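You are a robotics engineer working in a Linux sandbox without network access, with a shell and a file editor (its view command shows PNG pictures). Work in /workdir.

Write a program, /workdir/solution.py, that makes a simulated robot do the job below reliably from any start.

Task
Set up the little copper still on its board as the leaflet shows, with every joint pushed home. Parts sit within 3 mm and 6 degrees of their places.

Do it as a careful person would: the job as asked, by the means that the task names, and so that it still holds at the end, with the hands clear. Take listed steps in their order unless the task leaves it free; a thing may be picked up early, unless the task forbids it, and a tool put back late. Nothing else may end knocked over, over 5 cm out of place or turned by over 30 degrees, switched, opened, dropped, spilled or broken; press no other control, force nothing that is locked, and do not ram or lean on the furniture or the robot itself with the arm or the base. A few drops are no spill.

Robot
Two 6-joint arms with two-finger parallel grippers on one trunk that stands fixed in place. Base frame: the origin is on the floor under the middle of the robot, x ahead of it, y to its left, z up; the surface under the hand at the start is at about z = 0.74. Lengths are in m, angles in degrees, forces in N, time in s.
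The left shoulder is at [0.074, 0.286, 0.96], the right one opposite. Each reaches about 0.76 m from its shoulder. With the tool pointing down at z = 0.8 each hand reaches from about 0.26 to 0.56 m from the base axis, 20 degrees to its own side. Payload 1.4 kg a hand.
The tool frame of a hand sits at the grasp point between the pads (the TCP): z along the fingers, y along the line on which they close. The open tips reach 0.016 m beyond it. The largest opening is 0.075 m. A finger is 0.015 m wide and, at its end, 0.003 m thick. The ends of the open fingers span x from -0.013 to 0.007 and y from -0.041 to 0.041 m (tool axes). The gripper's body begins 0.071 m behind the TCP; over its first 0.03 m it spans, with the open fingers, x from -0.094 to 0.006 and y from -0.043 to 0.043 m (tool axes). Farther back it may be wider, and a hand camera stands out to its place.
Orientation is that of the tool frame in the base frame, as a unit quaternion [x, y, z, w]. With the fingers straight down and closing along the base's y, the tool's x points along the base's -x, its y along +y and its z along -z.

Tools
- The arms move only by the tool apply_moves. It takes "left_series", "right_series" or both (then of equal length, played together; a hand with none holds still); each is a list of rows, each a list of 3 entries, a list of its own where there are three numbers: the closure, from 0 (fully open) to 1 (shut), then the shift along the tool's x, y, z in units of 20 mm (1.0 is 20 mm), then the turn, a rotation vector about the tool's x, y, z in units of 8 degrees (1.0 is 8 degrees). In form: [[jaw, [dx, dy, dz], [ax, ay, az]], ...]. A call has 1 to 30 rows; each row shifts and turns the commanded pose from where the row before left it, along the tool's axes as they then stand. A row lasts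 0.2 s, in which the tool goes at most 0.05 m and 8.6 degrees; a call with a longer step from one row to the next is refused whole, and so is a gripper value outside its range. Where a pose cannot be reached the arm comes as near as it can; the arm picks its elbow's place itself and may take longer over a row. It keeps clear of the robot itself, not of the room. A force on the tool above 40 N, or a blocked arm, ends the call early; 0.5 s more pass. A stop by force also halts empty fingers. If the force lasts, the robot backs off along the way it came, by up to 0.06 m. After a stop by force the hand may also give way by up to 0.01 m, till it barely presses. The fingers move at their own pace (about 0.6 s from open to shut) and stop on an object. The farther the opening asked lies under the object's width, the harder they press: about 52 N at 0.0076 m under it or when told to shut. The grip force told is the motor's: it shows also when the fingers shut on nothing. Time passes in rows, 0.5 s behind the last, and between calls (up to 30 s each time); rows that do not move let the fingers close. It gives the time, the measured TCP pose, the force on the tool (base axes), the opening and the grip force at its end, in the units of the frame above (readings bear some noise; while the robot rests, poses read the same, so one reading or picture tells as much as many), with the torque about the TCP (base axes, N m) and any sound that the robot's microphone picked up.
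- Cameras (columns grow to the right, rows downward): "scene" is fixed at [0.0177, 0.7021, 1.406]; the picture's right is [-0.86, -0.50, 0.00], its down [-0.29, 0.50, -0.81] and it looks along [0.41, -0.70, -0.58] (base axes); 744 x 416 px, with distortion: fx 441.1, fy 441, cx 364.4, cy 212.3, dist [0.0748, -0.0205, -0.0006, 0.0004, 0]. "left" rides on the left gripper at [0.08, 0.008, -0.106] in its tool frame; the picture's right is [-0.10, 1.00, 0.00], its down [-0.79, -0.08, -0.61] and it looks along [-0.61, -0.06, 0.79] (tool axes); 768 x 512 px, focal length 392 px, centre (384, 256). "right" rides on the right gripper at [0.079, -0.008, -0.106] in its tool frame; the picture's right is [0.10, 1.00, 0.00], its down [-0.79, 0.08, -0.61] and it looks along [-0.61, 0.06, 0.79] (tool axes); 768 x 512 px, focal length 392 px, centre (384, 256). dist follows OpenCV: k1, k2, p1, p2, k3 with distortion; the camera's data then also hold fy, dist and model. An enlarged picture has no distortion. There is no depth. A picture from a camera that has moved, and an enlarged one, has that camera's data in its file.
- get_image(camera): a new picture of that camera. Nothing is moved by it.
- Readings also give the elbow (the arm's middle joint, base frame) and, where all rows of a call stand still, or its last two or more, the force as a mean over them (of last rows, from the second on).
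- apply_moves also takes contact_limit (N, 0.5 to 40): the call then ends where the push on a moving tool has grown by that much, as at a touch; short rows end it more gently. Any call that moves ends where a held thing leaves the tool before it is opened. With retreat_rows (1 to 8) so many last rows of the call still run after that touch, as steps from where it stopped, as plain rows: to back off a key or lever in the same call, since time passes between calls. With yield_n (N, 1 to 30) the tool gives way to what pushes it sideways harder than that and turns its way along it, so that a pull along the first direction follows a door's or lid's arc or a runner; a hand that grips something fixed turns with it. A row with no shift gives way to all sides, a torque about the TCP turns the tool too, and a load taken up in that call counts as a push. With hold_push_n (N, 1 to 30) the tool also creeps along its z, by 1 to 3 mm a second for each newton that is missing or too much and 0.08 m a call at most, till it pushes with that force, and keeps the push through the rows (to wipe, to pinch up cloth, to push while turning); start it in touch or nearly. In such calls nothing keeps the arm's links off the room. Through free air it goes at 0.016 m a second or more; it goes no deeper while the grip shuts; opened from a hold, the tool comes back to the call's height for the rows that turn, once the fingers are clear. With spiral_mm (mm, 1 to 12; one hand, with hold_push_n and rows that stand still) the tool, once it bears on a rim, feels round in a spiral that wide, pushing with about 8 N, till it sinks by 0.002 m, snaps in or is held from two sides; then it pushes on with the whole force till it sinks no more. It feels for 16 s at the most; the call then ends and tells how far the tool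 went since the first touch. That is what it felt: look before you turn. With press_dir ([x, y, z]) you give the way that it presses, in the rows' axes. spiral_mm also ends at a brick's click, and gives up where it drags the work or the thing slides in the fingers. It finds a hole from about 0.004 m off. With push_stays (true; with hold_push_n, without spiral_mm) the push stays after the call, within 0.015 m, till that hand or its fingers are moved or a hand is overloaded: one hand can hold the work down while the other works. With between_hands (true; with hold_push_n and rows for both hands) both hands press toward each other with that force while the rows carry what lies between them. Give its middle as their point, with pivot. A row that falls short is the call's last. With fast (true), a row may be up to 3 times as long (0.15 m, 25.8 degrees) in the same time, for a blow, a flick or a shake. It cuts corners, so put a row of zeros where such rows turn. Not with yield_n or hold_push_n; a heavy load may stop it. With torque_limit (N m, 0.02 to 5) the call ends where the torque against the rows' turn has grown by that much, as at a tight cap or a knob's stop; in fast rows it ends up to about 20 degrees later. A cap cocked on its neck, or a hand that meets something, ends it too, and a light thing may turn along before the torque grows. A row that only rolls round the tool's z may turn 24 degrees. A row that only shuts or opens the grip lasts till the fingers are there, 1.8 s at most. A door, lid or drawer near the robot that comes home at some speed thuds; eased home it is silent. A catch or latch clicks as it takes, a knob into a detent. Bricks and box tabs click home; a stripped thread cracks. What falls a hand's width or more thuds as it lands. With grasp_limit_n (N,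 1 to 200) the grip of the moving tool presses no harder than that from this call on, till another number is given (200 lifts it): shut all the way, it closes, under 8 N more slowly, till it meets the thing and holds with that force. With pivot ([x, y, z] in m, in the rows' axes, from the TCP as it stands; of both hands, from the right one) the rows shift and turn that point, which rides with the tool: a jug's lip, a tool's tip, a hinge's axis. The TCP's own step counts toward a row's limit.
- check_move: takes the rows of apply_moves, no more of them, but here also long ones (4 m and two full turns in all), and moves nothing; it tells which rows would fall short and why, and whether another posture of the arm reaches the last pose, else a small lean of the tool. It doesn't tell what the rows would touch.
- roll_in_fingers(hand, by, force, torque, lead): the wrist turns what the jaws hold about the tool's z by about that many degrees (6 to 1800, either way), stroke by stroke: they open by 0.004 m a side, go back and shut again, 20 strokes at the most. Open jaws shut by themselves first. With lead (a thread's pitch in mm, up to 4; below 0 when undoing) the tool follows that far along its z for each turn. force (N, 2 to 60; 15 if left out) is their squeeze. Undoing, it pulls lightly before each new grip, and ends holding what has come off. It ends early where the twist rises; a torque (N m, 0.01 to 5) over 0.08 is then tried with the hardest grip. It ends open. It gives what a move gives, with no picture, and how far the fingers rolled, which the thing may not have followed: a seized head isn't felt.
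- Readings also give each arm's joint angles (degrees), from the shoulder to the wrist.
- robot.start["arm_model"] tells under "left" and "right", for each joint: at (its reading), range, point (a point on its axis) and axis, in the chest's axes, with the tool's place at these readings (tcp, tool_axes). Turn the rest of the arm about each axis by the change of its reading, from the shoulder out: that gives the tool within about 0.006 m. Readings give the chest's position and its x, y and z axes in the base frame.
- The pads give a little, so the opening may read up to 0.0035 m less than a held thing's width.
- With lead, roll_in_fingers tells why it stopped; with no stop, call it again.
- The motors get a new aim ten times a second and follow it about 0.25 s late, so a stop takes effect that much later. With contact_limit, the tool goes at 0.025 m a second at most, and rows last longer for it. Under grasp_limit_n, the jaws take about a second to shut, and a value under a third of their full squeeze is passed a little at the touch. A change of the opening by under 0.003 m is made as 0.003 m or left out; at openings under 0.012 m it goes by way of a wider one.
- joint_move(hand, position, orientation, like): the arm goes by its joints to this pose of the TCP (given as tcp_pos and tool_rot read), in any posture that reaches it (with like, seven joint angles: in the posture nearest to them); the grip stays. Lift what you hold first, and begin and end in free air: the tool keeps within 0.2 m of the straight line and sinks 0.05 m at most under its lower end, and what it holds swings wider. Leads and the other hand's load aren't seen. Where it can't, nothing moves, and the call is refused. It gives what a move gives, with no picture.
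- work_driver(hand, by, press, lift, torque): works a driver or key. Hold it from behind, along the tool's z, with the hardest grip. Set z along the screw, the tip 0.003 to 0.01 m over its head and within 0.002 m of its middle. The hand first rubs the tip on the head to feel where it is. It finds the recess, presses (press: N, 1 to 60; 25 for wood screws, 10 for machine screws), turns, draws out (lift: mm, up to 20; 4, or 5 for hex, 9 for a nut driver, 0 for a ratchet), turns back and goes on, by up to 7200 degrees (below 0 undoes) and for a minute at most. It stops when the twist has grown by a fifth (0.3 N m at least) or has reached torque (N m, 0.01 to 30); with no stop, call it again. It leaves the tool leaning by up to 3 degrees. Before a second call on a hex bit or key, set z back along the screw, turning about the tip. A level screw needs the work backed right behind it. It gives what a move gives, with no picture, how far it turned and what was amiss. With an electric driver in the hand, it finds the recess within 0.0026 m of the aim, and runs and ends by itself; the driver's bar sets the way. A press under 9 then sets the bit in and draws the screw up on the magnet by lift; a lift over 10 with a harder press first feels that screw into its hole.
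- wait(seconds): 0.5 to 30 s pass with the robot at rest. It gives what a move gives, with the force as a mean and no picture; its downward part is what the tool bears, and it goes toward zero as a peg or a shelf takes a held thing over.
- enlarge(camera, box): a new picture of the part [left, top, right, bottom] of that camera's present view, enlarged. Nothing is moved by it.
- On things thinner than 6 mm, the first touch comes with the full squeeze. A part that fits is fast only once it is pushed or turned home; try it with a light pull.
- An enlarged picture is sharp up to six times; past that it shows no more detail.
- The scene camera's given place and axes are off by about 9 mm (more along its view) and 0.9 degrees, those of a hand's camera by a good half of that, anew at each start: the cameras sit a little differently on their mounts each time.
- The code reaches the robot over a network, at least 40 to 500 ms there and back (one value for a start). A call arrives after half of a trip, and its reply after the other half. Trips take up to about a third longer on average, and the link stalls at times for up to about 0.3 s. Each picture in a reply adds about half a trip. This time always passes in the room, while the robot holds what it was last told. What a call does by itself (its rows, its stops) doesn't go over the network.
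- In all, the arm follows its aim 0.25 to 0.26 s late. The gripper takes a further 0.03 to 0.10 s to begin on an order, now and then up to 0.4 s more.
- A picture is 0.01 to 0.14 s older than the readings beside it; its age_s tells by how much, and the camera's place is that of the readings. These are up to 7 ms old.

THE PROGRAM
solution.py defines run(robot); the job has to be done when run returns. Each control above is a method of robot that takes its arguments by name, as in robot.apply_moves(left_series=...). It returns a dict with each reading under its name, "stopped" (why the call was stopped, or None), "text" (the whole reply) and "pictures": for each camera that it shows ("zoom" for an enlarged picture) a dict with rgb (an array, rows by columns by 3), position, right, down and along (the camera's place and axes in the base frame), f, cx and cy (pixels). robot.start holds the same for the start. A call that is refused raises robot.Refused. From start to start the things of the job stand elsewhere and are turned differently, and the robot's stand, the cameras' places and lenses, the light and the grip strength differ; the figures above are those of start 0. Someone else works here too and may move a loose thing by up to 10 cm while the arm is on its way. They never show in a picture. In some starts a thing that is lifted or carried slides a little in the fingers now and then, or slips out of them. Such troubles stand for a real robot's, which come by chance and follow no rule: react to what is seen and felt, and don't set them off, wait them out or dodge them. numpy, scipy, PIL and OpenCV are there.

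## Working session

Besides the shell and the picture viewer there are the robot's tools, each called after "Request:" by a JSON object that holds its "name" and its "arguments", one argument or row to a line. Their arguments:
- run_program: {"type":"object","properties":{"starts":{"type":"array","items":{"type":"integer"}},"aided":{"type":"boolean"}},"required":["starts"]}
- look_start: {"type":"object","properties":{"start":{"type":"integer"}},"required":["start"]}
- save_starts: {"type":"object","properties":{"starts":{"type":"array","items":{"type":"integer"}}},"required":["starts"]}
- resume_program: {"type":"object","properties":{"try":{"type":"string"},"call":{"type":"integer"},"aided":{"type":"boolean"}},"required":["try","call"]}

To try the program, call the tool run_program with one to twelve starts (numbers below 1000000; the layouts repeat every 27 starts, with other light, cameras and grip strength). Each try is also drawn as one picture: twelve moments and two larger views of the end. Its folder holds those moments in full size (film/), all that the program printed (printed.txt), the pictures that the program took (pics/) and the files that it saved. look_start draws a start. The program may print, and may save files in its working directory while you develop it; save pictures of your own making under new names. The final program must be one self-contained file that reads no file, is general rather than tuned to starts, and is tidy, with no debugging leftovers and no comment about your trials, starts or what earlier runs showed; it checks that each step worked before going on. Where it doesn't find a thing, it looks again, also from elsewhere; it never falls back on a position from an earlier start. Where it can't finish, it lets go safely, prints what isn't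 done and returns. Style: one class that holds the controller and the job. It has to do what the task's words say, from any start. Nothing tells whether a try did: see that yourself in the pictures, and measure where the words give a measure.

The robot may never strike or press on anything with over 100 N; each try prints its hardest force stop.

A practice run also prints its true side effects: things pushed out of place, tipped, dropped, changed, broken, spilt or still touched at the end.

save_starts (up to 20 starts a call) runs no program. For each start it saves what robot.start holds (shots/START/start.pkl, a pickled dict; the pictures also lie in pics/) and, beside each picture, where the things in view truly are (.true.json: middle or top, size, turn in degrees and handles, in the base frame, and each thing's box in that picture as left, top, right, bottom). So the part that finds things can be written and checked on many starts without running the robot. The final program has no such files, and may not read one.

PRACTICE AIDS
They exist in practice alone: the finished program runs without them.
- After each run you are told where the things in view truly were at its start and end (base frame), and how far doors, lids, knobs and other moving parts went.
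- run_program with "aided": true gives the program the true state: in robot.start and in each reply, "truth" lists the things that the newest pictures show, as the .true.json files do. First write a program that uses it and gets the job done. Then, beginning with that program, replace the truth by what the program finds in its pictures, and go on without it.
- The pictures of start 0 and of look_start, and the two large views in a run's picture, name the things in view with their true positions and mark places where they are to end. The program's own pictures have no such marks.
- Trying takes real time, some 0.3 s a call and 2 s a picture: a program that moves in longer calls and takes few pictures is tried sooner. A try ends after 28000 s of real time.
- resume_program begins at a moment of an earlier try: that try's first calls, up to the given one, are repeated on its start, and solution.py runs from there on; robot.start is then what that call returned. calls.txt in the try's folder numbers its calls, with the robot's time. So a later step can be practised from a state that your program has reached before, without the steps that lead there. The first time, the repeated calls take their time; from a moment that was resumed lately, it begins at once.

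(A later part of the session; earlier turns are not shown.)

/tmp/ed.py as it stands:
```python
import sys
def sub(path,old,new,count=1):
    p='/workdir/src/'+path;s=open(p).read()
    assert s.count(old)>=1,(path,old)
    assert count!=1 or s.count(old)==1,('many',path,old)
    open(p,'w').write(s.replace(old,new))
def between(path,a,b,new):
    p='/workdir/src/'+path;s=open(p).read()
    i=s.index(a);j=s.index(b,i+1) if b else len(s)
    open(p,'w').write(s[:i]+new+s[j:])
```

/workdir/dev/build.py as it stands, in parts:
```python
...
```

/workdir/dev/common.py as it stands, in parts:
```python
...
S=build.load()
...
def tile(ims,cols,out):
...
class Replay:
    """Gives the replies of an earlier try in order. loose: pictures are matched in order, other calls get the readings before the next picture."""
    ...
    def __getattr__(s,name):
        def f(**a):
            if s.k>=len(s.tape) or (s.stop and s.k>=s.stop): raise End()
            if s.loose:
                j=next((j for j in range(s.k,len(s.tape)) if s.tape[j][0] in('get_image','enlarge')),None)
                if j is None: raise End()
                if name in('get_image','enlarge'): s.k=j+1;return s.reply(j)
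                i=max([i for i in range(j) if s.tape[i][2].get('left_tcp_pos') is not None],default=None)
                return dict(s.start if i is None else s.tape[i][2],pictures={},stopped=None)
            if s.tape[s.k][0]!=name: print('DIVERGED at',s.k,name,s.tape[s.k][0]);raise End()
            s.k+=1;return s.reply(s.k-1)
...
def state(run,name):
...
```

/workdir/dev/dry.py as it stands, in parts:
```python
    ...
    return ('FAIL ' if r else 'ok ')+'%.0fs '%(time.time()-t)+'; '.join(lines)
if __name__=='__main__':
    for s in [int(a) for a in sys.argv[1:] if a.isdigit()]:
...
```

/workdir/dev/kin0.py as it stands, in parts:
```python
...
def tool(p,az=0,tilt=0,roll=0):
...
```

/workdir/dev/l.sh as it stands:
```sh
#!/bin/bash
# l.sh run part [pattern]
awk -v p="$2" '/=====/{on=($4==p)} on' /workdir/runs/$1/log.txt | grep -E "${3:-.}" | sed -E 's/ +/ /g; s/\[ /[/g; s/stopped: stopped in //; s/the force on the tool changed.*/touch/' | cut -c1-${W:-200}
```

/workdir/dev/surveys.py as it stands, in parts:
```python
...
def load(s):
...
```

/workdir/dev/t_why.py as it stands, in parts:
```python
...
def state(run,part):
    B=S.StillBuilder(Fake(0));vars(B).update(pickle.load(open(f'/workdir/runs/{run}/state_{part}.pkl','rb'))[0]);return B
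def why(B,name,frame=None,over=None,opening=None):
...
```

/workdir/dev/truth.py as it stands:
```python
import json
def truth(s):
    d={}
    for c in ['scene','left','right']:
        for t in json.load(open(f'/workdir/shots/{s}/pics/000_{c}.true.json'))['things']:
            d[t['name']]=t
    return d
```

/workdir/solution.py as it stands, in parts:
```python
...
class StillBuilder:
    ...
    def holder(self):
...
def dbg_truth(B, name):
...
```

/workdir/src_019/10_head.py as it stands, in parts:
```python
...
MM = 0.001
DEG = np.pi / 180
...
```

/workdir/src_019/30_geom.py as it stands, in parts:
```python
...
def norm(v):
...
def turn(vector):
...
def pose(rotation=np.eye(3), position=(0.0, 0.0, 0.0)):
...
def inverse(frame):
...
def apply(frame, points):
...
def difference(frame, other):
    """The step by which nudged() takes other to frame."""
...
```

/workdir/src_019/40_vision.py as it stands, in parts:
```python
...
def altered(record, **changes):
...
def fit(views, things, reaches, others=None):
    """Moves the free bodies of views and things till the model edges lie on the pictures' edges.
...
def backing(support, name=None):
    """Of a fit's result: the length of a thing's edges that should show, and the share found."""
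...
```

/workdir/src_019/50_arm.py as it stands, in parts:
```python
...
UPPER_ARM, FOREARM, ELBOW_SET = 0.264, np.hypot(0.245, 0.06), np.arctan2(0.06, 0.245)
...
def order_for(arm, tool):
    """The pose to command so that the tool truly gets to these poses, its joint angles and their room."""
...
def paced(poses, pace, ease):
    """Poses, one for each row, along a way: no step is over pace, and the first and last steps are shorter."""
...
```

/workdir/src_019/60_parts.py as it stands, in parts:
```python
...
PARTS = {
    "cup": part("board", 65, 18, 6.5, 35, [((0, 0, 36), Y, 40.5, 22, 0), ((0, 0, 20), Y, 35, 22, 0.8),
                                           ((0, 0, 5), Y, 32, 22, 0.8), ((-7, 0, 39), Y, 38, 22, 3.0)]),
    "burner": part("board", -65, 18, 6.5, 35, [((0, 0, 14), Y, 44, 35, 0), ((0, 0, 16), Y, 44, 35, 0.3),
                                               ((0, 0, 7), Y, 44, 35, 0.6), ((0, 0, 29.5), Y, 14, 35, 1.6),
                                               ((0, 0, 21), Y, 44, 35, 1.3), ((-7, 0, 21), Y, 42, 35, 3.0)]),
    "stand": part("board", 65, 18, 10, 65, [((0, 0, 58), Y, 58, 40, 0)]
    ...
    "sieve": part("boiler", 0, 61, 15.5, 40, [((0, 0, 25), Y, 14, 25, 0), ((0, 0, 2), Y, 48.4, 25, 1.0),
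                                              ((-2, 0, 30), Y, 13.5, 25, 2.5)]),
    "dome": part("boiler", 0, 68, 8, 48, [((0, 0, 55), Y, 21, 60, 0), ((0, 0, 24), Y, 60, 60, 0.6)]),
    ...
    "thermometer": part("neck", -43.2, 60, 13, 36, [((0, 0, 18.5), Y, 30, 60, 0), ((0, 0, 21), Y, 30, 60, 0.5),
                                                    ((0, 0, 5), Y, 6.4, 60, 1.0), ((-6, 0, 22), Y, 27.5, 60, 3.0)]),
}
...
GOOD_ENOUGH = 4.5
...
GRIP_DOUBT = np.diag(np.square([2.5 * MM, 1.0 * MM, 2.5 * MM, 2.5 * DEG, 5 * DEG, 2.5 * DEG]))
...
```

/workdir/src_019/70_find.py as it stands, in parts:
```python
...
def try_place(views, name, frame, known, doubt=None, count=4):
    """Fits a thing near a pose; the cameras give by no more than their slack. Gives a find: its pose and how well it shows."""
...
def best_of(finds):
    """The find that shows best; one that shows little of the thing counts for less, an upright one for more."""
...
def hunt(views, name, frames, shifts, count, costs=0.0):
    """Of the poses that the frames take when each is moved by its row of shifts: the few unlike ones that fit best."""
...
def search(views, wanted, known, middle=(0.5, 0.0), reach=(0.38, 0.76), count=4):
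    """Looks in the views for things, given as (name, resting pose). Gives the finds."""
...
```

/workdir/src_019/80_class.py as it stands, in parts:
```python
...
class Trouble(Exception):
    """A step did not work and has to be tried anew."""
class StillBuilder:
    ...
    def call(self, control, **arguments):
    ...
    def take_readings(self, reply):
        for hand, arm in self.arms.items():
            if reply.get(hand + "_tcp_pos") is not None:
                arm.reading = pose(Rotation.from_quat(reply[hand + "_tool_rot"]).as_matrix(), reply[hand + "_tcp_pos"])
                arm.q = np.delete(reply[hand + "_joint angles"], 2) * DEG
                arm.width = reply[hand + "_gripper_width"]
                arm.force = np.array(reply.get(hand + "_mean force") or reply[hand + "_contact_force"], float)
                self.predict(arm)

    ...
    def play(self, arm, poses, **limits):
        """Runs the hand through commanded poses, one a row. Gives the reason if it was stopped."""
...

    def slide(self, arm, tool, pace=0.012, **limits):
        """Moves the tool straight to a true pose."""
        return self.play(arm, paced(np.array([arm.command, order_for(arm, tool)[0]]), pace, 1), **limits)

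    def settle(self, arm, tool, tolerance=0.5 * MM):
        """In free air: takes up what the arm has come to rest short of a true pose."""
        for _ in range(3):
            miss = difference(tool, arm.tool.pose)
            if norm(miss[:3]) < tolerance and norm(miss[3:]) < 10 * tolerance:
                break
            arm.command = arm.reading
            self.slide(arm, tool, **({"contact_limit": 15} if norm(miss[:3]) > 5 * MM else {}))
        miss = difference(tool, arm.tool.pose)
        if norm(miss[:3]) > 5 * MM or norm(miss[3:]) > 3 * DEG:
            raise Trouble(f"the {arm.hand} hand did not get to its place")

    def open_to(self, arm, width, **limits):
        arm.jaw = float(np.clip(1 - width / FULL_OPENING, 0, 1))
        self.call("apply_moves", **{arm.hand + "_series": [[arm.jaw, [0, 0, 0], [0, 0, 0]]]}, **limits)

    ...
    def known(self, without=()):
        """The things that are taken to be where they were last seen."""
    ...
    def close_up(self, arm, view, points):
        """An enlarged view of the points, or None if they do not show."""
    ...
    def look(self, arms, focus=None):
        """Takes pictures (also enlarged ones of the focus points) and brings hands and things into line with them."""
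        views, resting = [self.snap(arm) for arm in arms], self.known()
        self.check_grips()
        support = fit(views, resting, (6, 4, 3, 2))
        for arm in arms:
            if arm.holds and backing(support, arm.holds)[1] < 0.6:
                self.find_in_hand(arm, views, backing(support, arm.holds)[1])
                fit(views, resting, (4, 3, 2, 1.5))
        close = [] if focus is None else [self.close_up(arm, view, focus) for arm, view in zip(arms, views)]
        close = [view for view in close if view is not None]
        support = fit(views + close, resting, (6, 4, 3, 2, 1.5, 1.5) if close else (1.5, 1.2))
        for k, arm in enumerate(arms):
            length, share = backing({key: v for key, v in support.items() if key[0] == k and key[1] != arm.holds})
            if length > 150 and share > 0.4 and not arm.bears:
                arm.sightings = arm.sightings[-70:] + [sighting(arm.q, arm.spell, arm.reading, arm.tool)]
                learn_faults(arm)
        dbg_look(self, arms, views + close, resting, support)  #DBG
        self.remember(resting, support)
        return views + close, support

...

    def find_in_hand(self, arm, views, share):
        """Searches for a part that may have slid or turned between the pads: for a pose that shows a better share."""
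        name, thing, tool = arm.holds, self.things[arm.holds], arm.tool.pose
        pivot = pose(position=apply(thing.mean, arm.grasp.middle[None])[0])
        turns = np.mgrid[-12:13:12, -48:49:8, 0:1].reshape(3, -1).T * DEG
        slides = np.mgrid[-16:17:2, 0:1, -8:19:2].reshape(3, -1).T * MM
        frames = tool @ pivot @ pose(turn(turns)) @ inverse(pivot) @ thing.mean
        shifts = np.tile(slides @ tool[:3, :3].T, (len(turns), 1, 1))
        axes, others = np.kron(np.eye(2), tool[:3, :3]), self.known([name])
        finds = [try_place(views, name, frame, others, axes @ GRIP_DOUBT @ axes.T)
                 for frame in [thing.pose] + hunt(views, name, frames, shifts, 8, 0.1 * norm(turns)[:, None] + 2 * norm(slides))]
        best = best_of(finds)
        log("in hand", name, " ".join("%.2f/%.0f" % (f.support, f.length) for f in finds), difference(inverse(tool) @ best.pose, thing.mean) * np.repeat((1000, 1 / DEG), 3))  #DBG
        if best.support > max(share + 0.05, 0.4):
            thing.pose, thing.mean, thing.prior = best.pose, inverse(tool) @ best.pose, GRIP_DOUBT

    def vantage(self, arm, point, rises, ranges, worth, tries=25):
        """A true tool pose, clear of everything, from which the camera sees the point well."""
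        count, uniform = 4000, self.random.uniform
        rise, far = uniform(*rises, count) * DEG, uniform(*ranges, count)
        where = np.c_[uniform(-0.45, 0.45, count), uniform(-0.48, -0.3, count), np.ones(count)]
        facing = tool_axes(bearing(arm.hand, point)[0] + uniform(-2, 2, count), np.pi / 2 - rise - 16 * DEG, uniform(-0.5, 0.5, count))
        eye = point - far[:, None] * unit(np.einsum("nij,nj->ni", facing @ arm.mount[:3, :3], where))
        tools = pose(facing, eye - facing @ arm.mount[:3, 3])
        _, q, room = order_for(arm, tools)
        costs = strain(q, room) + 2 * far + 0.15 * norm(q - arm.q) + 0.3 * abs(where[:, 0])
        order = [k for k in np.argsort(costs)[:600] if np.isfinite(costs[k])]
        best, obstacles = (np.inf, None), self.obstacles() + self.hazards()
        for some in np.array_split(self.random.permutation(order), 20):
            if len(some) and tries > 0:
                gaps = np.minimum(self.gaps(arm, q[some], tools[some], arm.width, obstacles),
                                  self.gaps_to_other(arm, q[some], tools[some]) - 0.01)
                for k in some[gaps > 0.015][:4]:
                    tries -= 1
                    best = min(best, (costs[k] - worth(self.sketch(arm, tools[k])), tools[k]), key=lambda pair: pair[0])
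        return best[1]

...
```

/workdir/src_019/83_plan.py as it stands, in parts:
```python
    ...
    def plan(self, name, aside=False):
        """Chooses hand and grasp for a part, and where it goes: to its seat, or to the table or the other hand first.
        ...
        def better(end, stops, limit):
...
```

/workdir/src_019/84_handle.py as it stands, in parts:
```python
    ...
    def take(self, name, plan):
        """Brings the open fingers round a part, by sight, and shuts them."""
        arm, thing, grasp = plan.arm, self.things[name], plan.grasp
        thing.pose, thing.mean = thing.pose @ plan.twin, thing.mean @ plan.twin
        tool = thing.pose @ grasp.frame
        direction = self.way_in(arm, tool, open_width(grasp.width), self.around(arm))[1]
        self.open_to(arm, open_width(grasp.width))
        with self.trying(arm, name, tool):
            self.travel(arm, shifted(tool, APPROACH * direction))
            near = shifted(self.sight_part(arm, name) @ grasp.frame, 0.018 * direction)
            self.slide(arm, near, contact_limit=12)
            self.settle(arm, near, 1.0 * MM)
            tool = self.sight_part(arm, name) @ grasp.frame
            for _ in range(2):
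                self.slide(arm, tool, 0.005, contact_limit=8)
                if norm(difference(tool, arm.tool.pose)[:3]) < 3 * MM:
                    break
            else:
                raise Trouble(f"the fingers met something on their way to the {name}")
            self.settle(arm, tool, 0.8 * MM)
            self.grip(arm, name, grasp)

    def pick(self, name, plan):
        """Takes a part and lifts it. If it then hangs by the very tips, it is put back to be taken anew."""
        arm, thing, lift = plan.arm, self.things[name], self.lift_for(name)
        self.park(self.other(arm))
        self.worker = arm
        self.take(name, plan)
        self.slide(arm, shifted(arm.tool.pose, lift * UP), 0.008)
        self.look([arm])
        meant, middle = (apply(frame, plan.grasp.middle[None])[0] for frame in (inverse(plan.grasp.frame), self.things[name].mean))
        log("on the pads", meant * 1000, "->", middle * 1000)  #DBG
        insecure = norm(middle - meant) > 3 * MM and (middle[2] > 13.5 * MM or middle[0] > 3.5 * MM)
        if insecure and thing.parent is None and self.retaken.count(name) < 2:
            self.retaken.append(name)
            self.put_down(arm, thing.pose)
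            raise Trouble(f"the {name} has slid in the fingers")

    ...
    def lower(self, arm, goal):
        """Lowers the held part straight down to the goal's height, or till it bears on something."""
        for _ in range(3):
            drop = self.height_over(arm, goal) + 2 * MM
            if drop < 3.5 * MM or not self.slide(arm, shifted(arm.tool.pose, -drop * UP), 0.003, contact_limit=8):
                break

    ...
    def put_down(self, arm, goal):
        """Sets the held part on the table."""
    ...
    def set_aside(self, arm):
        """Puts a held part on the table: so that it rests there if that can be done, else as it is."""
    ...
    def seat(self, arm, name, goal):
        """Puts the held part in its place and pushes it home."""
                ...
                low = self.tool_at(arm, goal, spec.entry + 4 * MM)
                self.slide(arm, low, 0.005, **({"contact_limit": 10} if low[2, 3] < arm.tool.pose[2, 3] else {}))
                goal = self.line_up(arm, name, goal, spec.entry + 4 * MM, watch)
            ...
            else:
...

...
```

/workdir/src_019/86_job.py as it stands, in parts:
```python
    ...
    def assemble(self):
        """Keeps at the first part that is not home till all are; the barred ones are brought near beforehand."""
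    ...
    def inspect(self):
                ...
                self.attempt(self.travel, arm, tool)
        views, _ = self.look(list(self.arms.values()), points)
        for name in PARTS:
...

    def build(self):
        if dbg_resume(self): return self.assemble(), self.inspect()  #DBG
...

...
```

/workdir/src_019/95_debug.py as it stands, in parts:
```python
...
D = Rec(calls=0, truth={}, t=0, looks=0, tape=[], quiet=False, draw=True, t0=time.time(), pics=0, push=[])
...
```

```bash
cd /workdir/dev; cat > tape.py <<'E'
from common import *
run,hand,a,b=sys.argv[1],sys.argv[2],int(sys.argv[3]),int(sys.argv[4])
T=pickle.load(open(f'../runs/{run}/tape.pkl','rb'))[0]
for i in range(a,b+1):
    c,arg,r=T[i-1]
    if c in('get_image','enlarge'): continue
    tr=[t for t in r.get('truth') or [] if len(sys.argv)>5 and sys.argv[5] in t['name'] and 'holder' not in t['name']]
    print(i,c[:5],arg.get('contact_limit',''),'p',np.array(r[hand+'_tcp_pos'])*1000,'q',np.delete(r[hand+'_joint angles'],2)[1:4],'F',np.array(r[hand+'_contact_force']),'w %.1f'%(r[hand+'_gripper_width']*1000),(r['stopped'] or '')[38:120].replace('the force on the tool changed','dF'),[(t['centre'],t['tilt']) for t in tr][:1] or '')
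E
python3 tape.py 019_start6 right 661 700 thermom | sed -E 's/ +/ /g; s/\[ /[/g' | cut -c1-220; W=170 ./l.sh 019_start12 burner "plan|TROUBLE|gripped|REFOUND|pads|released" | cut -c1-150 | head -24
```

```text
661 apply p [393.6 164.4 992.4] q [44.9 49.9 46.8] F [-1. -1.3 0. ] w 22.9 [([0.741, -0.068, 0.752], 0)]
662 apply p [393.1 164.3 992.4] q [44.9 49.9 46.9] F [0.8 -0.3 -0.2] w 43.9 [([0.741, -0.068, 0.752], 0)]
663 apply p [722.4 -74.8 823.1] q [74.3 38.6 10.4] F [-8.4 -2.8 0.8] w 43.9 [([0.741, -0.068, 0.752], 0)]
664 apply p [722.6 -71.5 819.8] q [75.2 37.4 10.7] F [-4.1 -1.8 0.5] w 43.9 [([0.741, -0.068, 0.752], 0)]
666 apply 12 p [723. -68.4 792.7] q [79.1 35.6 9. ] F [-4.4 -2.4 1.8] w 43.9 [([0.741, -0.068, 0.752], 0)]
667 apply p [722.7 -68.6 791.5] q [78.9 36.4 8.3] F [3.9 2.6 -1.9] w 43.9 [([0.741, -0.068, 0.752], 0)]
668 apply p [723.8 -68.4 795.4] q [78.6 36.3 8.3] F [-0.3 0.4 -1.4] w 43.9 [([0.741, -0.068, 0.752], 0)]
670 apply 8 p [723.6 -68.7 794. ] q [78.7 36.3 8.4] F [7.8 2.8 -1.9] w 43.9 ce on the tool changed by as much as was asked; the commanded pose now lies on the [([0.741, -0.068, 0.752], 0)]
671 apply 8 p [723.8 -68.2 792.9] q [79. 36.1 8.2] F [-0.1 -0.6 0.7] w 43.9 ce on the tool changed by as much as was asked; the commanded pose now lies on the [([0.741, -0.068, 0.752], 0)]
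672 apply p [720.1 -70.3 837.4] q [72.2 39.9 10.7] F [8.2 3.4 -1.4] w 43.9 [([0.741, -0.068, 0.752], 0)]
673 apply p [719.4 -69.8 836.5] q [72.2 40. 10.7] F [0. -0.5 -0.6] w 46.9 [([0.741, -0.068, 0.752], 0)]
674 apply p [726.5 -66.9 824.7] q [77. 33.2 12.5] F [-6.7 -1.9 2. ] w 46.9 [([0.741, -0.068, 0.752], 0)]
675 apply p [727.1 -66.4 822.8] q [78.2 30.9 14. ] F [6.7 1.6 -0.7] w 46.9 [([0.741, -0.068, 0.752], 0)]
677 apply 12 p [729.5 -66.2 795.9] q [82.8 27.6 12.9] F [6. 2.4 -3.1] w 46.9 [([0.741, -0.068, 0.752], 0)]
679 apply 8 p [728.1 -66. 788.8] q [83.4 27.7 12.6] F [-1.1 -1.3 -0.2] w 46.9 ce on the tool changed by as much as was asked; the commanded pose now lies on the [([0.741, -0.068, 0.752], 0)]
680 apply 8 p [733.4 -65.7 779.6] q [89.6 17.5 15.9] F [1.8 1.4 -1.6] w 46.9 [([0.741, -0.068, 0.752], 0)]
681 apply p [731. -66.8 776.4] q [86.5 24.3 12.5] F [4.7 2. -2.7] w 46.9 [([0.741, -0.068, 0.752], 0)]
682 apply p [731.4 -67.3 776.7] q [86.5 24.2 12.5] F [-1.1 -0.6 -0.6] w 46.9 [([0.741, -0.068, 0.752], 0)]
683 apply p [733.1 -65.8 781.6] q [86.7 23.2 12.6] F [-2.6 -1.6 0.9] w 46.9 [([0.741, -0.068, 0.752], 0)]
684 apply p [734.5 -65.4 781.9] q [87.2 22.5 12.6] F [2.8 1.5 -0.3] w 28.4 [([0.742, -0.066, 0.752], 1)]
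685 wait p [734.5 -65.4 781.9] q [87.2 22.5 12.6] F [3.3 1.6 -0.1] w 28.4 [([0.742, -0.066, 0.752], 1)]
686 apply p [735.3 -65.1 817.5] q [84.5 19.9 17.7] F [-3.1 -1.5 1.9] w 28.4 [([0.742, -0.066, 0.788], 1)]
688 apply p [732.9 -66.3 816. ] q [80.3 29.1 12.3] F [-4.5 -1.5 0.9] w 28.4 [([0.742, -0.067, 0.787], 1)]
690 apply p [734.1 -66.3 816.1] q [80.6 28.8 12. ] F [-3.8 -1.5 -0.1] w 28.4 [([0.743, -0.068, 0.787], 1)]
691 apply 8 p [733.1 -66.1 790.6] q [83.2 29. 9.5] F [3.8 0.9 -1.3] w 28.4 rce on the tool changed by as much as was asked; the commanded pose now lies on th [([0.742, -0.068, 0.76], 1)]
692 apply 8 p [735. -66. 782.8] q [84.5 28.7 8. ] F [5.5 3.1 -0.3] w 28.4 [([0.744, -0.068, 0.752], 1)]
693 apply p [734.9 -66. 782. ] q [84.5 28.7 7.9] F [0.1 0.5 -0.1] w 41.4 [([0.744, -0.067, 0.752], 0)]
694 apply p [730.1 -68. 827.9] q [75.8 36.4 8.6] F [4.9 1.9 -0.4] w 41.4 [([0.744, -0.067, 0.752], 0)]
696 apply p [728.8 -68.3 843. ] q [73.8 36.8 10.1] F [-6.5 -2.2 0.4] w 41.4 [([0.744, -0.067, 0.752], 0)]
697 apply p [729.3 -68.5 844.3] q [73.8 36.7 10.1] F [-1.1 -0.6 -1.1] w 44.4 [([0.744, -0.067, 0.752], 0)]
698 apply p [723.1 -70.4 825.5] q [74.6 37.6 10.7] F [0.1 0.5 0.4] w 44.4 [([0.744, -0.067, 0.752], 0)]
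699 apply p [722.2 -69.6 820.8] q [75.2 37.3 10.7] F [1.3 -0.5 -0.3] w 44.4 [([0.744, -0.067, 0.752], 0)]
[112 207s] plan burner left seat cost 4.77 grasp [0. 0. 21.] w 44 pad [-3. 0. 15.] tilt 55 q [-10. 77. 44. 4. 76. -10.] -> [41. 40. 116. -33. 91. 1.] 
[124 234s] TROUBLE advance the fingers met something on their way to the burner
[125 235s] plan burner left seat cost 7.26 grasp [0. 0. 21.] w 44 pad [-3. 0. 15.] tilt 55 q [-10. 78. 41. 6. 76. -10.] -> [41. 40. 115. -32. 91. 0.] 
[132 246s] TROUBLE advance the fingers met something on their way to the burner
[134 253s] plan burner left seat cost 9.30 grasp [0. 0. 21.] w 44 pad [-3. 0. 15.] tilt 55 q [-10. 78. 40. 6. 76. -10.] -> [41. 40. 115. -32. 91. 0.] 
[145 273s] TROUBLE advance the fingers met something on their way to the burner
[147 280s] plan burner left seat cost 11.23 grasp [0. 0. 21.] w 44 pad [-3. 0. 15.] tilt 55 q [-10. 78. 41. 6. 76. -10.] -> [41. 40. 115. -32. 91. 0.]
[158 299s] TROUBLE advance the fingers met something on their way to the burner
[160 307s] plan burner left seat cost 13.21 grasp [0. 0. 21.] w 44 pad [-3. 0. 15.] tilt 55 q [-10. 78. 41. 6. 76. -10.] -> [41. 40. 115. -32. 91. 0.]
[169 323s] TROUBLE advance the fingers met something on their way to the burner
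[171 330s] plan burner left seat cost 15.08 grasp [-7. 0. 21.] w 42 pad [-3. 0. 15.] tilt 55 q [-13. 80. 37. 10. 67. -18.] -> [41. 39. 117. -33. 91. 1
[180 349s] TROUBLE advance the fingers met something on their way to the burner
[182 356s] plan burner left seat cost 16.89 grasp [0. 0. 21.] w 44 pad [-3. 0. 12.] tilt 55 q [-10. 80. 36. 8. 76. -10.] -> [41. 41. 115. -32. 91. 0.]
[194 378s] TROUBLE advance the left hand did not get to its place
[195 381s] plan burner left seat cost 18.89 grasp [0. 0. 21.] w 44 pad [-3. 0. 15.] tilt 55 q [-10. 80. 37. 8. 76. -10.] -> [41. 40. 115. -32. 91. 0.]
[209 401s] gripped burner width 42.3 of 44.0 [1.08 -0.27 0.34 0.52 -6.49 2.62]
[211 403s] on the pads [-3. 0. 15.] -> [-2.62 -0.24 16.41]
[211 403s] plan burner left seat cost 3.13 grasp [0. 0. 21.] w 44 pad [-2.62 -0.24 16.41] tilt 55 q [-3. 75. 38. 12. 106. 11.] -> [38. 40. 116. -33. 8
[263 470s] released off [1.15 -1.35 2.02] [-5.91 -3.06 2.3 ] TRUE(263) burner rel [-65.01 0.13] z [17. 59.] tilt 7 yaw 93.0 est [-64.82 0.43] lean 6.7
[263 470s] TROUBLE advance the burner does not sit as it should
[263 470s] plan burner right seat cost 1.92 grasp [0. 0. 16.] w 44 pad [-3. 0. 12.] tilt 7 q [34. 59. 59. 56. 96. -8.] -> [31. 58. 61. 55. 90. 2.] goa
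[276 512s] gripped burner width 42.7 of 44.0 [1.14 -0.52 -0.73 0.63 2.56 2.06]
[278 514s] on the pads [-3. 0. 12.] -> [-3.09 0.34 10.46]
[278 514s] plan burner right seat cost 1.71 grasp [0. 0. 16.] w 44 pad [-3.09 0.34 10.46] tilt 8 q [34. 59. 53. 64. 96. -8.] -> [32. 58. 62. 54. 88. -
```

```bash
cd /workdir/dev; cat > e_tmp.py <<'E'
from ed import *
between('80_class.py','    def slide(self, arm, tool','    def open_to(','''    def slide(self, arm, tool, pace=0.012, touch=None):
        """Moves the tool straight to a true pose, or till it touches something with a force.

        That force is raised for a stretched arm, whose joints' friction reads as a strong push.
        """
        order, q, _ = order_for(arm, tool)
        lever = np.sin(np.clip(min(q[2], arm.q[2]) - ELBOW_SET, 20 * DEG, 60 * DEG)) / np.sin(60 * DEG)
        limits = {"contact_limit": min(touch / lever, 25.0)} if touch else {}
        return self.play(arm, paced(np.array([arm.command, order]), pace, 1), **limits)

    def settle(self, arm, tool, tolerance=0.5 * MM):
        """In free air: takes up what the arm has come to rest short of a true pose."""
        for allowed in (tolerance,) * 3 + (tolerance + MM,) * 2:
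            miss = difference(tool, arm.tool.pose)
            if norm(miss[:3]) < allowed and norm(miss[3:]) < 10 * allowed:
                break
            arm.command = arm.reading
            self.slide(arm, tool, touch=15 if norm(miss[:3]) > 5 * MM or allowed > tolerance else None)
        miss = difference(tool, arm.tool.pose)
        if norm(miss[:3]) > 5 * MM or norm(miss[3:]) > 3 * DEG:
            raise Trouble(f"the {arm.hand} hand did not get to its place")

''')
sub('84_handle.py','self.slide(arm, near, contact_limit=12)','self.slide(arm, near, touch=12)')
sub('84_handle.py','''            for _ in range(2):
                self.slide(arm, tool, 0.005, contact_limit=8)''','''            for _ in range(3):
                self.slide(arm, tool, 0.005, touch=8)''')
sub('84_handle.py','0.003, contact_limit=8)','0.003, touch=8)')
sub('84_handle.py','''**({"contact_limit": 10} if low[2, 3] < arm.tool.pose[2, 3] else {}))''','''touch=10 if low[2, 3] < arm.tool.pose[2, 3] else None)''')
sub('84_handle.py','''            self.put_down(arm, thing.pose)
''','''            if plan.cost < GOOD_ENOUGH:
                self.put_down(arm, thing.pose)
            else:
                self.set_aside(arm)
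''')
sub('84_handle.py','it is put back to be taken anew','it is put down to be taken anew')
sub('60_parts.py','38, 22, 3.0)','38, 22, 5.0)')
sub('60_parts.py','42, 35, 3.0)','42, 35, 5.0)')
sub('60_parts.py','13.5, 25, 2.5)','13.5, 25, 5.0)')
sub('60_parts.py','27.5, 60, 3.0)','27.5, 60, 6.0)')
between('86_job.py','        views, _ = self.look(list(self.arms.values()), points)','    def build(self):','''        support = self.look(list(self.arms.values()), points)[1]
        for name in PARTS:
            length, share = backing(support, name)
            if length > 600 and share < 0.3:
                self.seated.remove(name)

''')
E
python3 e_tmp.py; grep -n "contact_limit" ../src/*.py | cut -c1-120; cat ../runs/019_*/log.txt | grep "] sag" | python3 -c "
import sys,re,numpy as np,collections
d=collections.defaultdict(list)
for l in sys.stdin:
    m=re.search(r'sag (\w+) \[(.*)\]',l);d[m[1]].append([float(x) for x in m[2].split()])
for k,v in d.items():
    v=np.array(v);print(k,len(v),'z min %.1f mean %.1f'%(v[:,2].min(),v[:,2].mean()),'xy max %.1f'%np.hypot(v[:,0],v[:,1]).max(),end=' | ')
"; echo; W=150 ./l.sh 019_start10 neck "plan|TROUBLE|line up|touch|seen|pressed|released" | head -24; grep -h "look.*therm\|look" ../runs/019_start{1,3,4,5,9,10,13}/log.txt | grep -c . ; for s in 1 3 4 5 9 10 12 13; do grep "] look" ../runs/019_start$s/log.txt | tail -1 | grep -o "[a-z]*:[0-9]*/0\.[0-5][0-9]" | tr '\n' ' '; done
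```

```text
../src/80_class.py:82:        limits = {"contact_limit": min(touch / lever, 25.0)} if touch else {}
None 328 z min -4.4 mean 0.6 xy max 4.9 | cup 10 z min -2.1 mean 0.6 xy max 2.5 | burner 13 z min -2.7 mean 0.4 xy max 3.8 | stand 10 z min -0.5 mean 1.0 xy max 3.6 | furnace 10 z min -4.1 mean 0.2 xy max 3.9 | tub 10 z min -2.7 mean -0.7 xy max 3.5 | boiler 10 z min -8.0 mean -0.4 xy max 4.3 | worm 10 z min -5.1 mean -0.8 xy max 4.5 | sieve 10 z min -2.9 mean 0.2 xy max 2.6 | dome 14 z min -3.2 mean -0.2 xy max 5.5 | neck 12 z min -2.5 mean 0.4 xy max 2.6 | thermometer 11 z min -0.9 mean 0.5 xy max 3.5 | 
[598 854s] plan neck right seat cost 3.16 grasp [46. 0. 38.96] w 12 pad [-6. 0. 0.] tilt 20 q [-38. 17. 139. 35. 74. 110.] -> [49. 31. 78. 72. 110. -2
[611 898s] plan neck right seat cost 2.22 grasp [46. 0. 38.96] w 12 pad [-6.15 -0.3 0.35] tilt 20 q [-38. 10. 137. 45. 74. 110.] -> [49. 31. 77. 73. 1
[625 931s] line up neck h 36 miss [-0.65 0.11 1.66] [0.5 0.24 -0.25]
[635 941s] line up neck h 16 miss [8.63 -5.5 1.25] [-3.76 -11.16 2.9 ]
[642 948s] line up neck h 16 miss [-0.24 1.67 0.78] [-0.71 0.49 -0.22]
[649 953s] line up neck h 16 miss [1.17 0.28 0.08] [-1.32 0.2 -0.4 ]
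[655 964s] touch off [2.09 -6.31 0.41] [-2.12 -0.46 0.03] [1. -0.1 2.1]
[658 966s] pressed [1.2 0.9 2.4] [0.3 -0.9 -3.6 -0.35 0.06 0.07]
[664 968s] seen off [-0.65 -6.84 1.3 ] [-3.2 0.44 -0.1 ]
[672 975s] line up neck h 16 miss [0.52 1. 0.39] [0.06 0.03 0.17]
[678 986s] touch off [12.15 -8.64 -3.16] [-3.05 -3.91 0.49] [0. -0.5 -0.1]
[681 989s] pressed [-1. -1.3 1.6] [0.4 -0.6 -1.5 -0.34 -0.15 -0.1 ]
[687 991s] seen off [13.35 -9.01 -3.91] [-3.2 -4.42 0.39]
[695 998s] line up neck h 16 miss [1.19 1.3 0.06] [-0.15 0.13 -0.61]
[702 1003s] line up neck h 16 miss [0.08 -0.45 0.09] [0.04 0.11 0.58]
[708 1012s] touch off [2.1 -2.09 16.09] [-0.54 -0.47 0.24] [-1. -1.2 -1.3]
[711 1015s] pressed [-0.2 2.6 5.4] [0.7 -1.3 -0.6 -0.6 -0.6 -0.02]
[717 1017s] seen off [10.7 -8.68 18.16] [-9.62 -10.59 0.75]
[717 1017s] TROUBLE advance the neck does not go into its place
[718 1021s] plan neck right seat cost 3.77 grasp [46. 0. 38.96] w 12 pad [-6.31 -0.22 -0.22] tilt 31 q [52. 28. 77. 75. 120. -20.] -> [48. 27. 82. 68.
[730 1039s] line up neck h 36 miss [0.5 0.08 -0.5 ] [-0.23 -0.16 0.42]
[739 1047s] line up neck h 16 miss [-0.34 0.04 -0.23] [-0.15 0.24 -0.21]
[743 1054s] touch off [0.42 -1.18 0.01] [0.12 -0.45 -0.11] [1.5 2.3 4.9]
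[746 1058s] pressed [0. 3.9 9.6] [1.1 -0.1 -1.1 0.12 -0.17 0.12]
654
worm:660/0.51 worm:758/0.58 furn:1060/0.52 worm:648/0.54 cup:872/0.54 
```

```bash
cd /workdir/dev; W=215 ./l.sh 019_start10 neck | awk -F'[][ ]' '$2>=625 && $2<=664' | grep -v "surprise" | sed -E 's/boar:[^ ]* //; s/sd \[[^]]*\] \[[^]]*\]//' | cut -c1-190; python3 tape.py 019_start10 right 626 658 swan | sed -E 's/ +/ /g; s/\[ /[/g; s/ce on the tool.*lies on the/TOUCH/' | cut -c1-150
```

```text
[625 931s] look 73 ['left', 'right'] worm:1088/0.73 boil:365/0.94 dome:1404/0.64 bloc:108/0.78 tub:2208/0.83 stan:392/0.87 ther:78/0.62 neck:2087/0.69
[625 931s] grip change [0.59 -0.39 -0.77] [0.42 0.64 0.04]  TRUE(625) neck rel [1.26 -0.64] z [191. 264.] tilt 0 yaw 71.0 est [1.23 -1.07] lean 0.5
[625 931s] line up neck h 36 miss [-0.65 0.11 1.66] [0.5 0.24 -0.25]
[633 941s] in hand neck 0.56/675 0.63/672 0.69/681 0.55/665 0.52/680 0.65/686 0.51/651 0.58/658 0.49/651 [-0.82 8.65 -2.15 -11.87 -0.28 0.02]
[635 941s] look 74 ['left', 'right'] worm:775/0.68 boil:388/0.85 dome:977/0.75 bloc:108/0.79 tub:2256/0.83 stan:394/0.87 ther:78/0.62 neck:2141/0.48
[635 941s] grip change [-0.38 0.1 -0.01] [-0.11 0.64 -0.08]  TRUE(635) neck rel [1.26 -0.64] z [171. 245.] tilt 0 yaw 71.0 est [2.48 1.29] lean 11.8
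[635 941s] line up neck h 16 miss [8.63 -5.5 1.25] [-3.76 -11.16 2.9 ]
[642 948s] look 75 ['left', 'right'] worm:1001/0.73 furn:48/1.00 boil:520/0.81 dome:1304/0.73 bloc:108/0.82 tub:2335/0.78 stan:654/0.89 ther:78/0.64 neck:2027/0.47
[642 948s] grip change [-0.18 0.03 0.3 ] [0.18 -0.91 0. ]  TRUE(642) neck rel [-3.19 -3.14] z [173. 248.] tilt 12 yaw 74.0 est [-2.1 -2.02] lean 0.8
[642 948s] line up neck h 16 miss [-0.24 1.67 0.78] [-0.71 0.49 -0.22]
[649 953s] look 76 ['left', 'right'] worm:973/0.70 furn:324/0.70 boil:535/0.81 dome:1362/0.74 bloc:108/0.80 tub:2295/0.78 stan:645/0.89 ther:78/0.63 neck:2018/0.49
[649 953s] grip change [-0.07 -0.06 -0.59] [0.04 -1.44 0.08]  TRUE(649) neck rel [-1.28 -2.52] z [173. 248.] tilt 11 yaw 73.0 est [-1.14 -0.58] lean 1.4
[649 953s] line up neck h 16 miss [1.17 0.28 0.08] [-1.32 0.2 -0.4 ]
[653 960s] call apply_moves {'contact_limit': 8} row 7 (right hand): touch
[654 962s] call apply_moves {'contact_limit': 8} row 4 (right hand): touch
[655 964s] touch off [2.09 -6.31 0.41] [-2.12 -0.46 0.03] [1. -0.1 2.1]
[658 966s] pressed [1.2 0.9 2.4] [0.3 -0.9 -3.6 -0.35 0.06 0.07]
[664 968s] look 77 ['left', 'right'] worm:622/0.47 furn:72/1.00 boil:643/0.78 dome:1537/0.75 bloc:108/0.79 tub:2130/0.76 stan:664/0.90 ther:78/0.61 neck:1745/0.47
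[664 968s] grip change [0.77 -0.35 -3.71] [0.19 0.95 -0.14]  TRUE(664) neck rel [-3.83 -4.4 ] z [149. 242.] tilt 15 yaw 71.0 est [-3.27 -3.1 ] lean 3.4
[664 968s] seen off [-0.65 -6.84 1.3 ] [-3.2 0.44 -0.1 ]
626 apply p [347.8 -57.8 973.7] q [29.3 72.1 76.3] F [0.1 1.7 -0.1] w 11.3 [([0.34, -0.111, 0.969], 0)]
627 apply p [346.4 -57.9 973.5] q [29. 72.5 76.1] F [1.7 2.6 1.6] w 11.3 [([0.339, -0.112, 0.969], 0)]
628 apply 10 p [345.7 -57.8 954.5] q [28.9 77. 71.7] F [1.4 1.1 0. ] w 11.3 [([0.338, -0.113, 0.95], 0)]
629 apply p [346.4 -57.5 954.1] q [29. 77. 71.6] F [-0.6 -0.3 -1.4] w 11.3 [([0.339, -0.112, 0.95], 0)]
630 apply p [346.5 -57.7 952.7] q [29. 77.3 71.2] F [0.9 1.2 0.1] w 11.3 [([0.339, -0.112, 0.948], 0)]
631 apply p [346.5 -57.7 952.9] q [28.9 77.3 71.3] F [-0.6 0.2 -1. ] w 11.3 [([0.339, -0.112, 0.948], 0)]
636 apply p [343.7 -59.5 956.6] q [24.9 85.4 64.5] F [2.7 1.1 -0.7] w 11.3 [([0.34, -0.116, 0.951], 11)]
637 apply p [344.5 -59.4 956.1] q [24.4 86.4 63.2] F [1.2 2.5 -1. ] w 11.3 [([0.341, -0.116, 0.95], 12)]
638 apply p [343.6 -60. 956.2] q [24.2 86.7 63.2] F [1.8 2.5 -0.8] w 11.3 [([0.34, -0.117, 0.95], 12)]
643 apply p [344.9 -57.3 958.1] q [25.4 84.5 65. ] F [-1. -4. -1.6] w 11.3 [([0.342, -0.114, 0.953], 11)]
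644 apply p [343.3 -57.5 956.4] q [25.4 84.9 64.9] F [0.3 0.1 -0.4] w 11.3 [([0.34, -0.114, 0.952], 11)]
645 apply p [343.4 -59.5 955.2] q [25.4 85.2 64.8] F [-2. -3.9 -1.5] w 11.3 [([0.339, -0.115, 0.95], 11)]
650 apply p [344.7 -57.6 953.7] q [26.8 83.8 65.8] F [-0.3 -2.5 -0.9] w 11.3 [([0.341, -0.114, 0.95], 12)]
651 apply p [345.1 -57.2 954.3] q [27.2 83.1 66.4] F [0.4 0.9 0.8] w 11.3 [([0.341, -0.113, 0.951], 12)]
652 apply p [345.4 -58.6 953.9] q [27.4 82.9 66.8] F [1. 1.7 -1. ] w 11.3 [([0.341, -0.113, 0.95], 12)]
653 apply 8 p [346.4 -62.8 949.9] q [27.4 84.5 65.7] F [-0.3 -2.2 0. ] w 11.3 TOUCH [([0.342, -0.118, 0.948], 13)]
654 apply 8 p [347.7 -62.4 949.9] q [27.7 84.2 65.7] F [-0.8 -1.5 -0.5] w 11.3 TOUCH [([0.344, -0.118, 0.948], 13)]
655 apply 8 p [346.5 -63.2 936.5] q [28.3 86.4 63.5] F [1. -0.1 2.1] w 11.3 [([0.342, -0.119, 0.938], 14)]
656 apply p [346. -63.8 934.9] q [28.3 86.7 63.3] F [-1.2 0.1 1.9] w 11.3 [([0.342, -0.12, 0.937], 15)]
657 apply p [346.5 -63.8 933.4] q [28.7 86.6 63.2] F [-0.5 -1.9 0.4] w 11.3 [([0.342, -0.119, 0.936], 15)]
658 apply p [346.8 -64.1 932.9] q [28.7 86.8 63.1] F [1.2 0.9 2.4] w 11.3 [([0.342, -0.119, 0.936], 16)]
```

```bash
cd /workdir/dev; cat > e_tmp.py <<'E'
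from ed import *
between('80_class.py','''        support = fit(views, resting, (6, 4, 3, 2))
''','''        for k, arm in enumerate(arms):
            length''','''        fit(views, resting, (6, 4, 3, 2))
        close = [] if focus is None else [self.close_up(arm, view, focus) for arm, view in zip(arms, views)]
        close = [view for view in close if view is not None]
        support = fit(views + close, resting, (6, 4, 3, 2, 1.5, 1.5) if close else (1.5, 1.2))
        for arm in arms:
            if arm.holds and backing(support, arm.holds)[1] < 0.62 and self.find_in_hand(arm, views, close):
                support = fit(views + close, resting, (6, 4, 3, 2, 1.5, 1.5))
''')
between('80_class.py','    def find_in_hand(','    def vantage(','''    def find_in_hand(self, arm, views, close):
        """Searches for a part that may have slid or turned between the pads. Gives whether another pose shows better."""
        name, thing, tool = arm.holds, self.things[arm.holds], arm.tool.pose
        pivot = pose(position=apply(thing.mean, arm.grasp.middle[None])[0])
        turns = np.mgrid[-12:13:12, -48:49:8, 0:1].reshape(3, -1).T * DEG
        slides = np.mgrid[-16:17:2, 0:1, -8:19:2].reshape(3, -1).T * MM
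        frames = tool @ pivot @ pose(turn(turns)) @ inverse(pivot) @ thing.mean
        shifts = np.tile(slides @ tool[:3, :3].T, (len(turns), 1, 1))
        axes, others = np.kron(np.eye(2), tool[:3, :3]), self.known([name])
        doubt, costs = axes @ GRIP_DOUBT @ axes.T, 0.1 * norm(turns)[:, None] + 2 * norm(slides)
        finds = [try_place(views, name, frame, others, doubt) for frame in hunt(views, name, frames, shifts, 8, costs)]
        if close:
            finds = [try_place(views + close, name, find.pose, others, doubt) for find in finds]
        before, best = try_place(views + close, name, thing.pose, others, doubt), best_of(finds)
        log("in hand", name, " ".join("%.2f/%.0f" % (f.support, f.length) for f in [before] + finds), difference(inverse(tool) @ best.pose, thing.mean) * np.repeat((1000, 1 / DEG), 3))  #DBG
        if best_of([before, altered(best, support=best.support - 0.05)]) is before or best.support < 0.4:
            return False
        thing.pose, thing.mean, thing.prior = best.pose, inverse(tool) @ best.pose, GRIP_DOUBT
        return True

''')
E
python3 e_tmp.py; cat > rp.py <<'E'
"""rp.py run part stop [regex]: loose replay of the present code from a saved state"""
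from common import *
import re
run,part,stop=sys.argv[1],sys.argv[2],int(sys.argv[3]);pat=sys.argv[4] if len(sys.argv)>4 else 'in hand|line up|TROUBLE|grip change'
B=state(run,part);R=Replay(run,stop,True);_,_,R.k,S.D.looks=pickle.load(open(f'/workdir/runs/{run}/state_{part}.pkl','rb'));B.robot=R;S.D.draw=False
def log(*a):
    l=re.sub(r' +',' ',' '.join(str(x) for x in a)).replace('[ ','[')
    if re.search(pat,l): print(R.k,re.sub(r'sd \[.*?\] \[.*?\]','',l)[:200])
S.log=log
S.StillBuilder.settle=lambda *a,**k:None
S.StillBuilder.follow=lambda s,arm,goal:s.call('wait')
try: B.assemble()
except End: pass
E
python3 rp.py 019_start10 neck 650; grep -h "in hand" ../runs/019_*/log.txt | wc -l;  grep "in hand" ../runs/019_*/log.txt | sed -E 's/ +/ /g; s/\[ /[/g; s/..\/runs\/019_//; s/\/log.txt//; s/\/[0-9]+//g' | awk '{m=0;for(i=7;i<=14;i++)if($i>m)m=$i; if(m>$6+0.04)print}' | cut -c1-150
```

```text
606 TROUBLE advance the fingers met something on their way to the neck
54
start1:[470 705s] in hand sieve 0.50 0.75 0.74 0.31 0.75 0.49 0.75 0.37 0.32 [2.38 -0.01 -2.26 0.38 -3.24 -0.52]
start1:[544 796s] in hand dome 0.46 0.85 0.45 0.48 0.47 0.40 0.84 0.53 0.39 [-3.37 0.32 2.62 -0.24 -1.02 0.2 ]
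start1:[567 841s] in hand dome 0.48 0.86 0.49 0.60 0.86 0.41 0.50 0.42 0.47 [-3.74 0.38 3.76 -0.28 -0.61 0.25]
start10:[633 941s] in hand neck 0.56 0.63 0.69 0.55 0.52 0.65 0.51 0.58 0.49 [-0.82 8.65 -2.15 -11.87 -0.28 0.02]
start10:[715 1017s] in hand neck 0.60 0.69 0.65 0.61 0.69 0.57 0.51 0.59 0.55 [2.5 -9.22 2.63 12.67 4.27 -0.91]
start14:[359 691s] in hand tub 0.56 0.81 0.38 0.33 0.35 0.16 0.45 0.19 0.44 [-1.47 1.83 -1.08 -2.14 1.07 0.88]
start14:[654 1213s] in hand neck 0.35 0.65 0.57 0.65 0.60 0.49 0.55 0.38 0.51 [2.62 -0.28 16.81 0.54 1.59 0.05]
start14:[752 1374s] in hand thermometer 0.58 0.59 0.41 0.60 0.53 0.37 0.80 0.58 0.66 [-0.93 0.02 0.87 -0.08 -1.25 0.04]
start3:[669 1080s] in hand thermometer 0.55 0.55 0.34 0.40 0.60 0.29 0.54 0.24 0.34 [4.85 -0.05 -5.99 -1.23 2.46 0.7 ]
start3:[680 1093s] in hand thermometer 0.53 0.54 0.46 0.48 0.40 0.61 0.60 0.23 0.42 [0.73 -0.37 -0.5 -1.14 1.38 0.51]
start5:[497 797s] in hand sieve 0.58 0.57 0.62 0.61 0.62 0.56 0.35 0.57 0.63 [0.32 -0. -1.14 -0.54 2.71 0.08]
start5:[506 816s] in hand sieve 0.51 0.73 0.44 0.52 0.34 0.32 0.53 0.46 0.38 [0.95 -0. -0.2 0.27 -2.44 -0.22]
start9:[303 521s] in hand tub 0.45 0.69 0.70 0.40 0.58 0.32 0.48 0.38 0.33 [0.01 -1.22 3.19 0.14 -0.56 -2.3 ]Traceback (most recent call last):
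  File "/workdir/dev/rp.py", line 12, in <module>
    try: B.assemble()
         ~~~~~~~~~~^^
  File "/tmp/sol_22929.py", line 2443, in assemble
    if trouble := self.attempt(self.advance, name):
                  ~~~~~~~~~~~~^^^^^^^^^^^^^^^^^^^^
  File "/tmp/sol_22929.py", line 2419, in attempt
    step(*arguments)
    ~~~~^^^^^^^^^^^^
  File "/tmp/sol_22929.py", line 2405, in advance
    self.pick(name, plan)
    ~~~~~~~~~^^^^^^^^^^^^
  File "/tmp/sol_22929.py", line 2159, in pick
    self.take(name, plan)
    ~~~~~~~~~^^^^^^^^^^^^
  File "/tmp/sol_22929.py", line 2144, in take
    tool = self.sight_part(arm, name) @ grasp.frame
           ~~~~~~~~~~~~~~~^^^^^^^^^^^
  File "/tmp/sol_22929.py", line 2126, in sight_part
    length, share = backing(self.look([arm])[1], name)
                            ~~~~~~~~~^^^^^^^
  File "/tmp/sol_22929.py", line 1552, in look
    views, resting = [self.snap(arm) for arm in arms], self.known()
                      ~~~~~~~~~^^^^^
  File "/tmp/sol_22929.py", line 1534, in snap
    picture = self.call("get_image", camera=arm.hand)["pictures"][arm.hand]
              ~~~~~~~~~~~~~~~~~~~~~~~~~~~~~~~~~~~~~~~~~~~~~~~~~~~^^^^^^^^^^
KeyError: 'right'
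```

```bash
cd /workdir/dev; cat > looks.py <<'E'
"""Replays a try with its own code and hands the state before each look to the present code."""
from common import *
import importlib.util,copy,re
def old_code(run):
    sp=importlib.util.spec_from_file_location('old',f'/workdir/runs/{run}/solution.py');m=importlib.util.module_from_spec(sp);sp.loader.exec_module(m);m.D.quiet=True;m.D.draw=False;m.log=lambda *a:None;return m
def states(run,part,stop):
    f=f'/tmp/looks_{run}_{part}_{stop}.pkl'
    if not os.path.exists(f):
        O=old_code(run);R=Replay(run,stop);B=O.StillBuilder(R);st,_,R.k,_=pickle.load(open(f'/workdir/runs/{run}/state_{part}.pkl','rb'));vars(B).update(st);out=[]
        look=O.StillBuilder.look
        def spy(self,arms,focus=None):
            out.append((R.k,[a.hand for a in arms],focus,pickle.dumps({k:v for k,v in vars(self).items() if k!='robot'})));return look(self,arms,focus)
        O.StillBuilder.look=spy
        try: B.assemble()
        except End: pass
        pickle.dump(out,open(f,'wb'))
    return pickle.load(open(f,'rb'))
def again(run,k,hands,focus,st):
    R=Replay(run);R.k=k;B=S.StillBuilder(R);vars(B).update(pickle.loads(st));return B,B.look([B.arms[h] for h in hands],focus)
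if __name__=='__main__':
    run,part,first,stop=sys.argv[1],sys.argv[2],int(sys.argv[3]),int(sys.argv[4]);pat=sys.argv[5] if len(sys.argv)>5 else 'in hand|^look'
    S.D.quiet=True;S.D.draw=False
    def log(*a):
        l=re.sub(r' +',' ',' '.join(str(x) for x in a)).replace('[ ','[')
        if re.search(pat,l): print('  ',re.sub(r'sd \[.*?\] \[.*?\]','',l)[:220])
    S.log=log
    for k,*rest in states(run,part,stop):
        if k>=first:
            print(k)
            try: B,_=again(run,k,*rest)
            except End: continue
            if B.holder(): print('   ',S.dbg_truth(B,B.holder().holds))
E
python3 looks.py 019_start10 neck 630 650 & python3 looks.py 019_start3 thermometer 660 684 > /tmp/o2.txt; wait; cat /tmp/o2.txt
```

```text
631
   look 1 ['left', 'right'] boar:532/0.99 worm:826/0.69 boil:379/0.86 dome:1007/0.75 bloc:108/0.80 tub:2261/0.83 stan:394/0.87 ther:78/0.62 neck:2133/0.66
    TRUE(4) neck rel [ 1.26 -0.64] z [171. 245.] tilt 0 yaw 71.0 est [ 1.2  -0.28] lean 0.0
638
   in hand neck 0.51/2022 0.75/2016 0.56/1971 0.48/1991 0.39/2059 0.50/2023 0.41/2052 0.56/1971 0.40/2144 [1.44 -9.37 1.67 12.75 -0.18 -0.05]
   look 2 ['left', 'right'] boar:923/0.98 worm:1040/0.72 furn:48/1.00 boil:535/0.82 dome:1357/0.75 bloc:108/0.80 tub:2333/0.78 stan:653/0.89 ther:78/0.63 neck:2010/0.77
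    TRUE(8) neck rel [-3.19 -3.14] z [173. 248.] tilt 12 yaw 74.0 est [-2.6  -3.09] lean 12.8
645
   in hand neck 0.52/2018 0.75/2035 0.56/1994 0.48/2001 0.51/2025 0.36/2263 0.72/2026 0.40/2033 0.56/1994 [1.61 -9.32 1.51 12.58 0.87 0.09]
   look 3 ['left', 'right'] boar:878/0.98 worm:1012/0.70 furn:324/0.71 boil:535/0.81 dome:1448/0.74 bloc:108/0.78 tub:2300/0.78 stan:645/0.89 ther:78/0.63 neck:2027/0.76
    TRUE(12) neck rel [-1.28 -2.52] z [173. 248.] tilt 11 yaw 73.0 est [-1.53 -1.94] lean 12.4
660
   in hand thermometer 0.59/1066 0.60/1072 0.62/1099 0.56/837 0.35/1237 0.54/1069 0.36/1203 0.59/1072 0.38/1168 [0.93 -1.17 -0.74 3. -0.62 4.53]
   look 1 ['left', 'right'] dome:614/0.74 boil:104/0.96 pipe:114/0.84 tub:461/0.60 bloc:87/0.86 worm:139/0.36 ther:1077/0.61 neck:1974/0.83
    TRUE(4) thermometer rel [-42.28   1.32] z [254. 279.] tilt 2 yaw 66.0 est [-42.78   1.95] lean 0.3
667
   in hand thermometer 0.57/1062 0.61/1074 0.55/1116 0.56/1069 0.56/857 0.34/804 0.60/1071 0.25/1065 0.32/1281 [0.2 0.1 -0.26 -1.39 0.66 0.75]
   look 2 ['left', 'right'] dome:616/0.75 boil:101/0.96 pipe:115/0.85 tub:457/0.63 bloc:87/0.84 worm:140/0.35 ther:1086/0.55 neck:1972/0.82
    TRUE(8) thermometer rel [-42.36   2.32] z [252. 277.] tilt 2 yaw 66.0 est [-43.77   2.42] lean 0.4
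678
   in hand thermometer 0.72/1097 0.72/1079 0.74/1091 0.63/1093 0.62/1090 0.68/1085 0.71/1079 0.23/974 0.40/625 [-0.06 0.76 0.49 -5.04 -1.29 -3.48]
   look 3 ['left', 'right'] dome:844/0.77 boil:157/0.80 pipe:116/0.82 tub:462/0.59 bloc:87/0.86 worm:139/0.39 ther:1082/0.56 neck:2060/0.81
    TRUE(12) thermometer rel [-43.27   1.23] z [231. 256.] tilt 2 yaw 66.0 est [-44.4    1.57] lean 0.8
```

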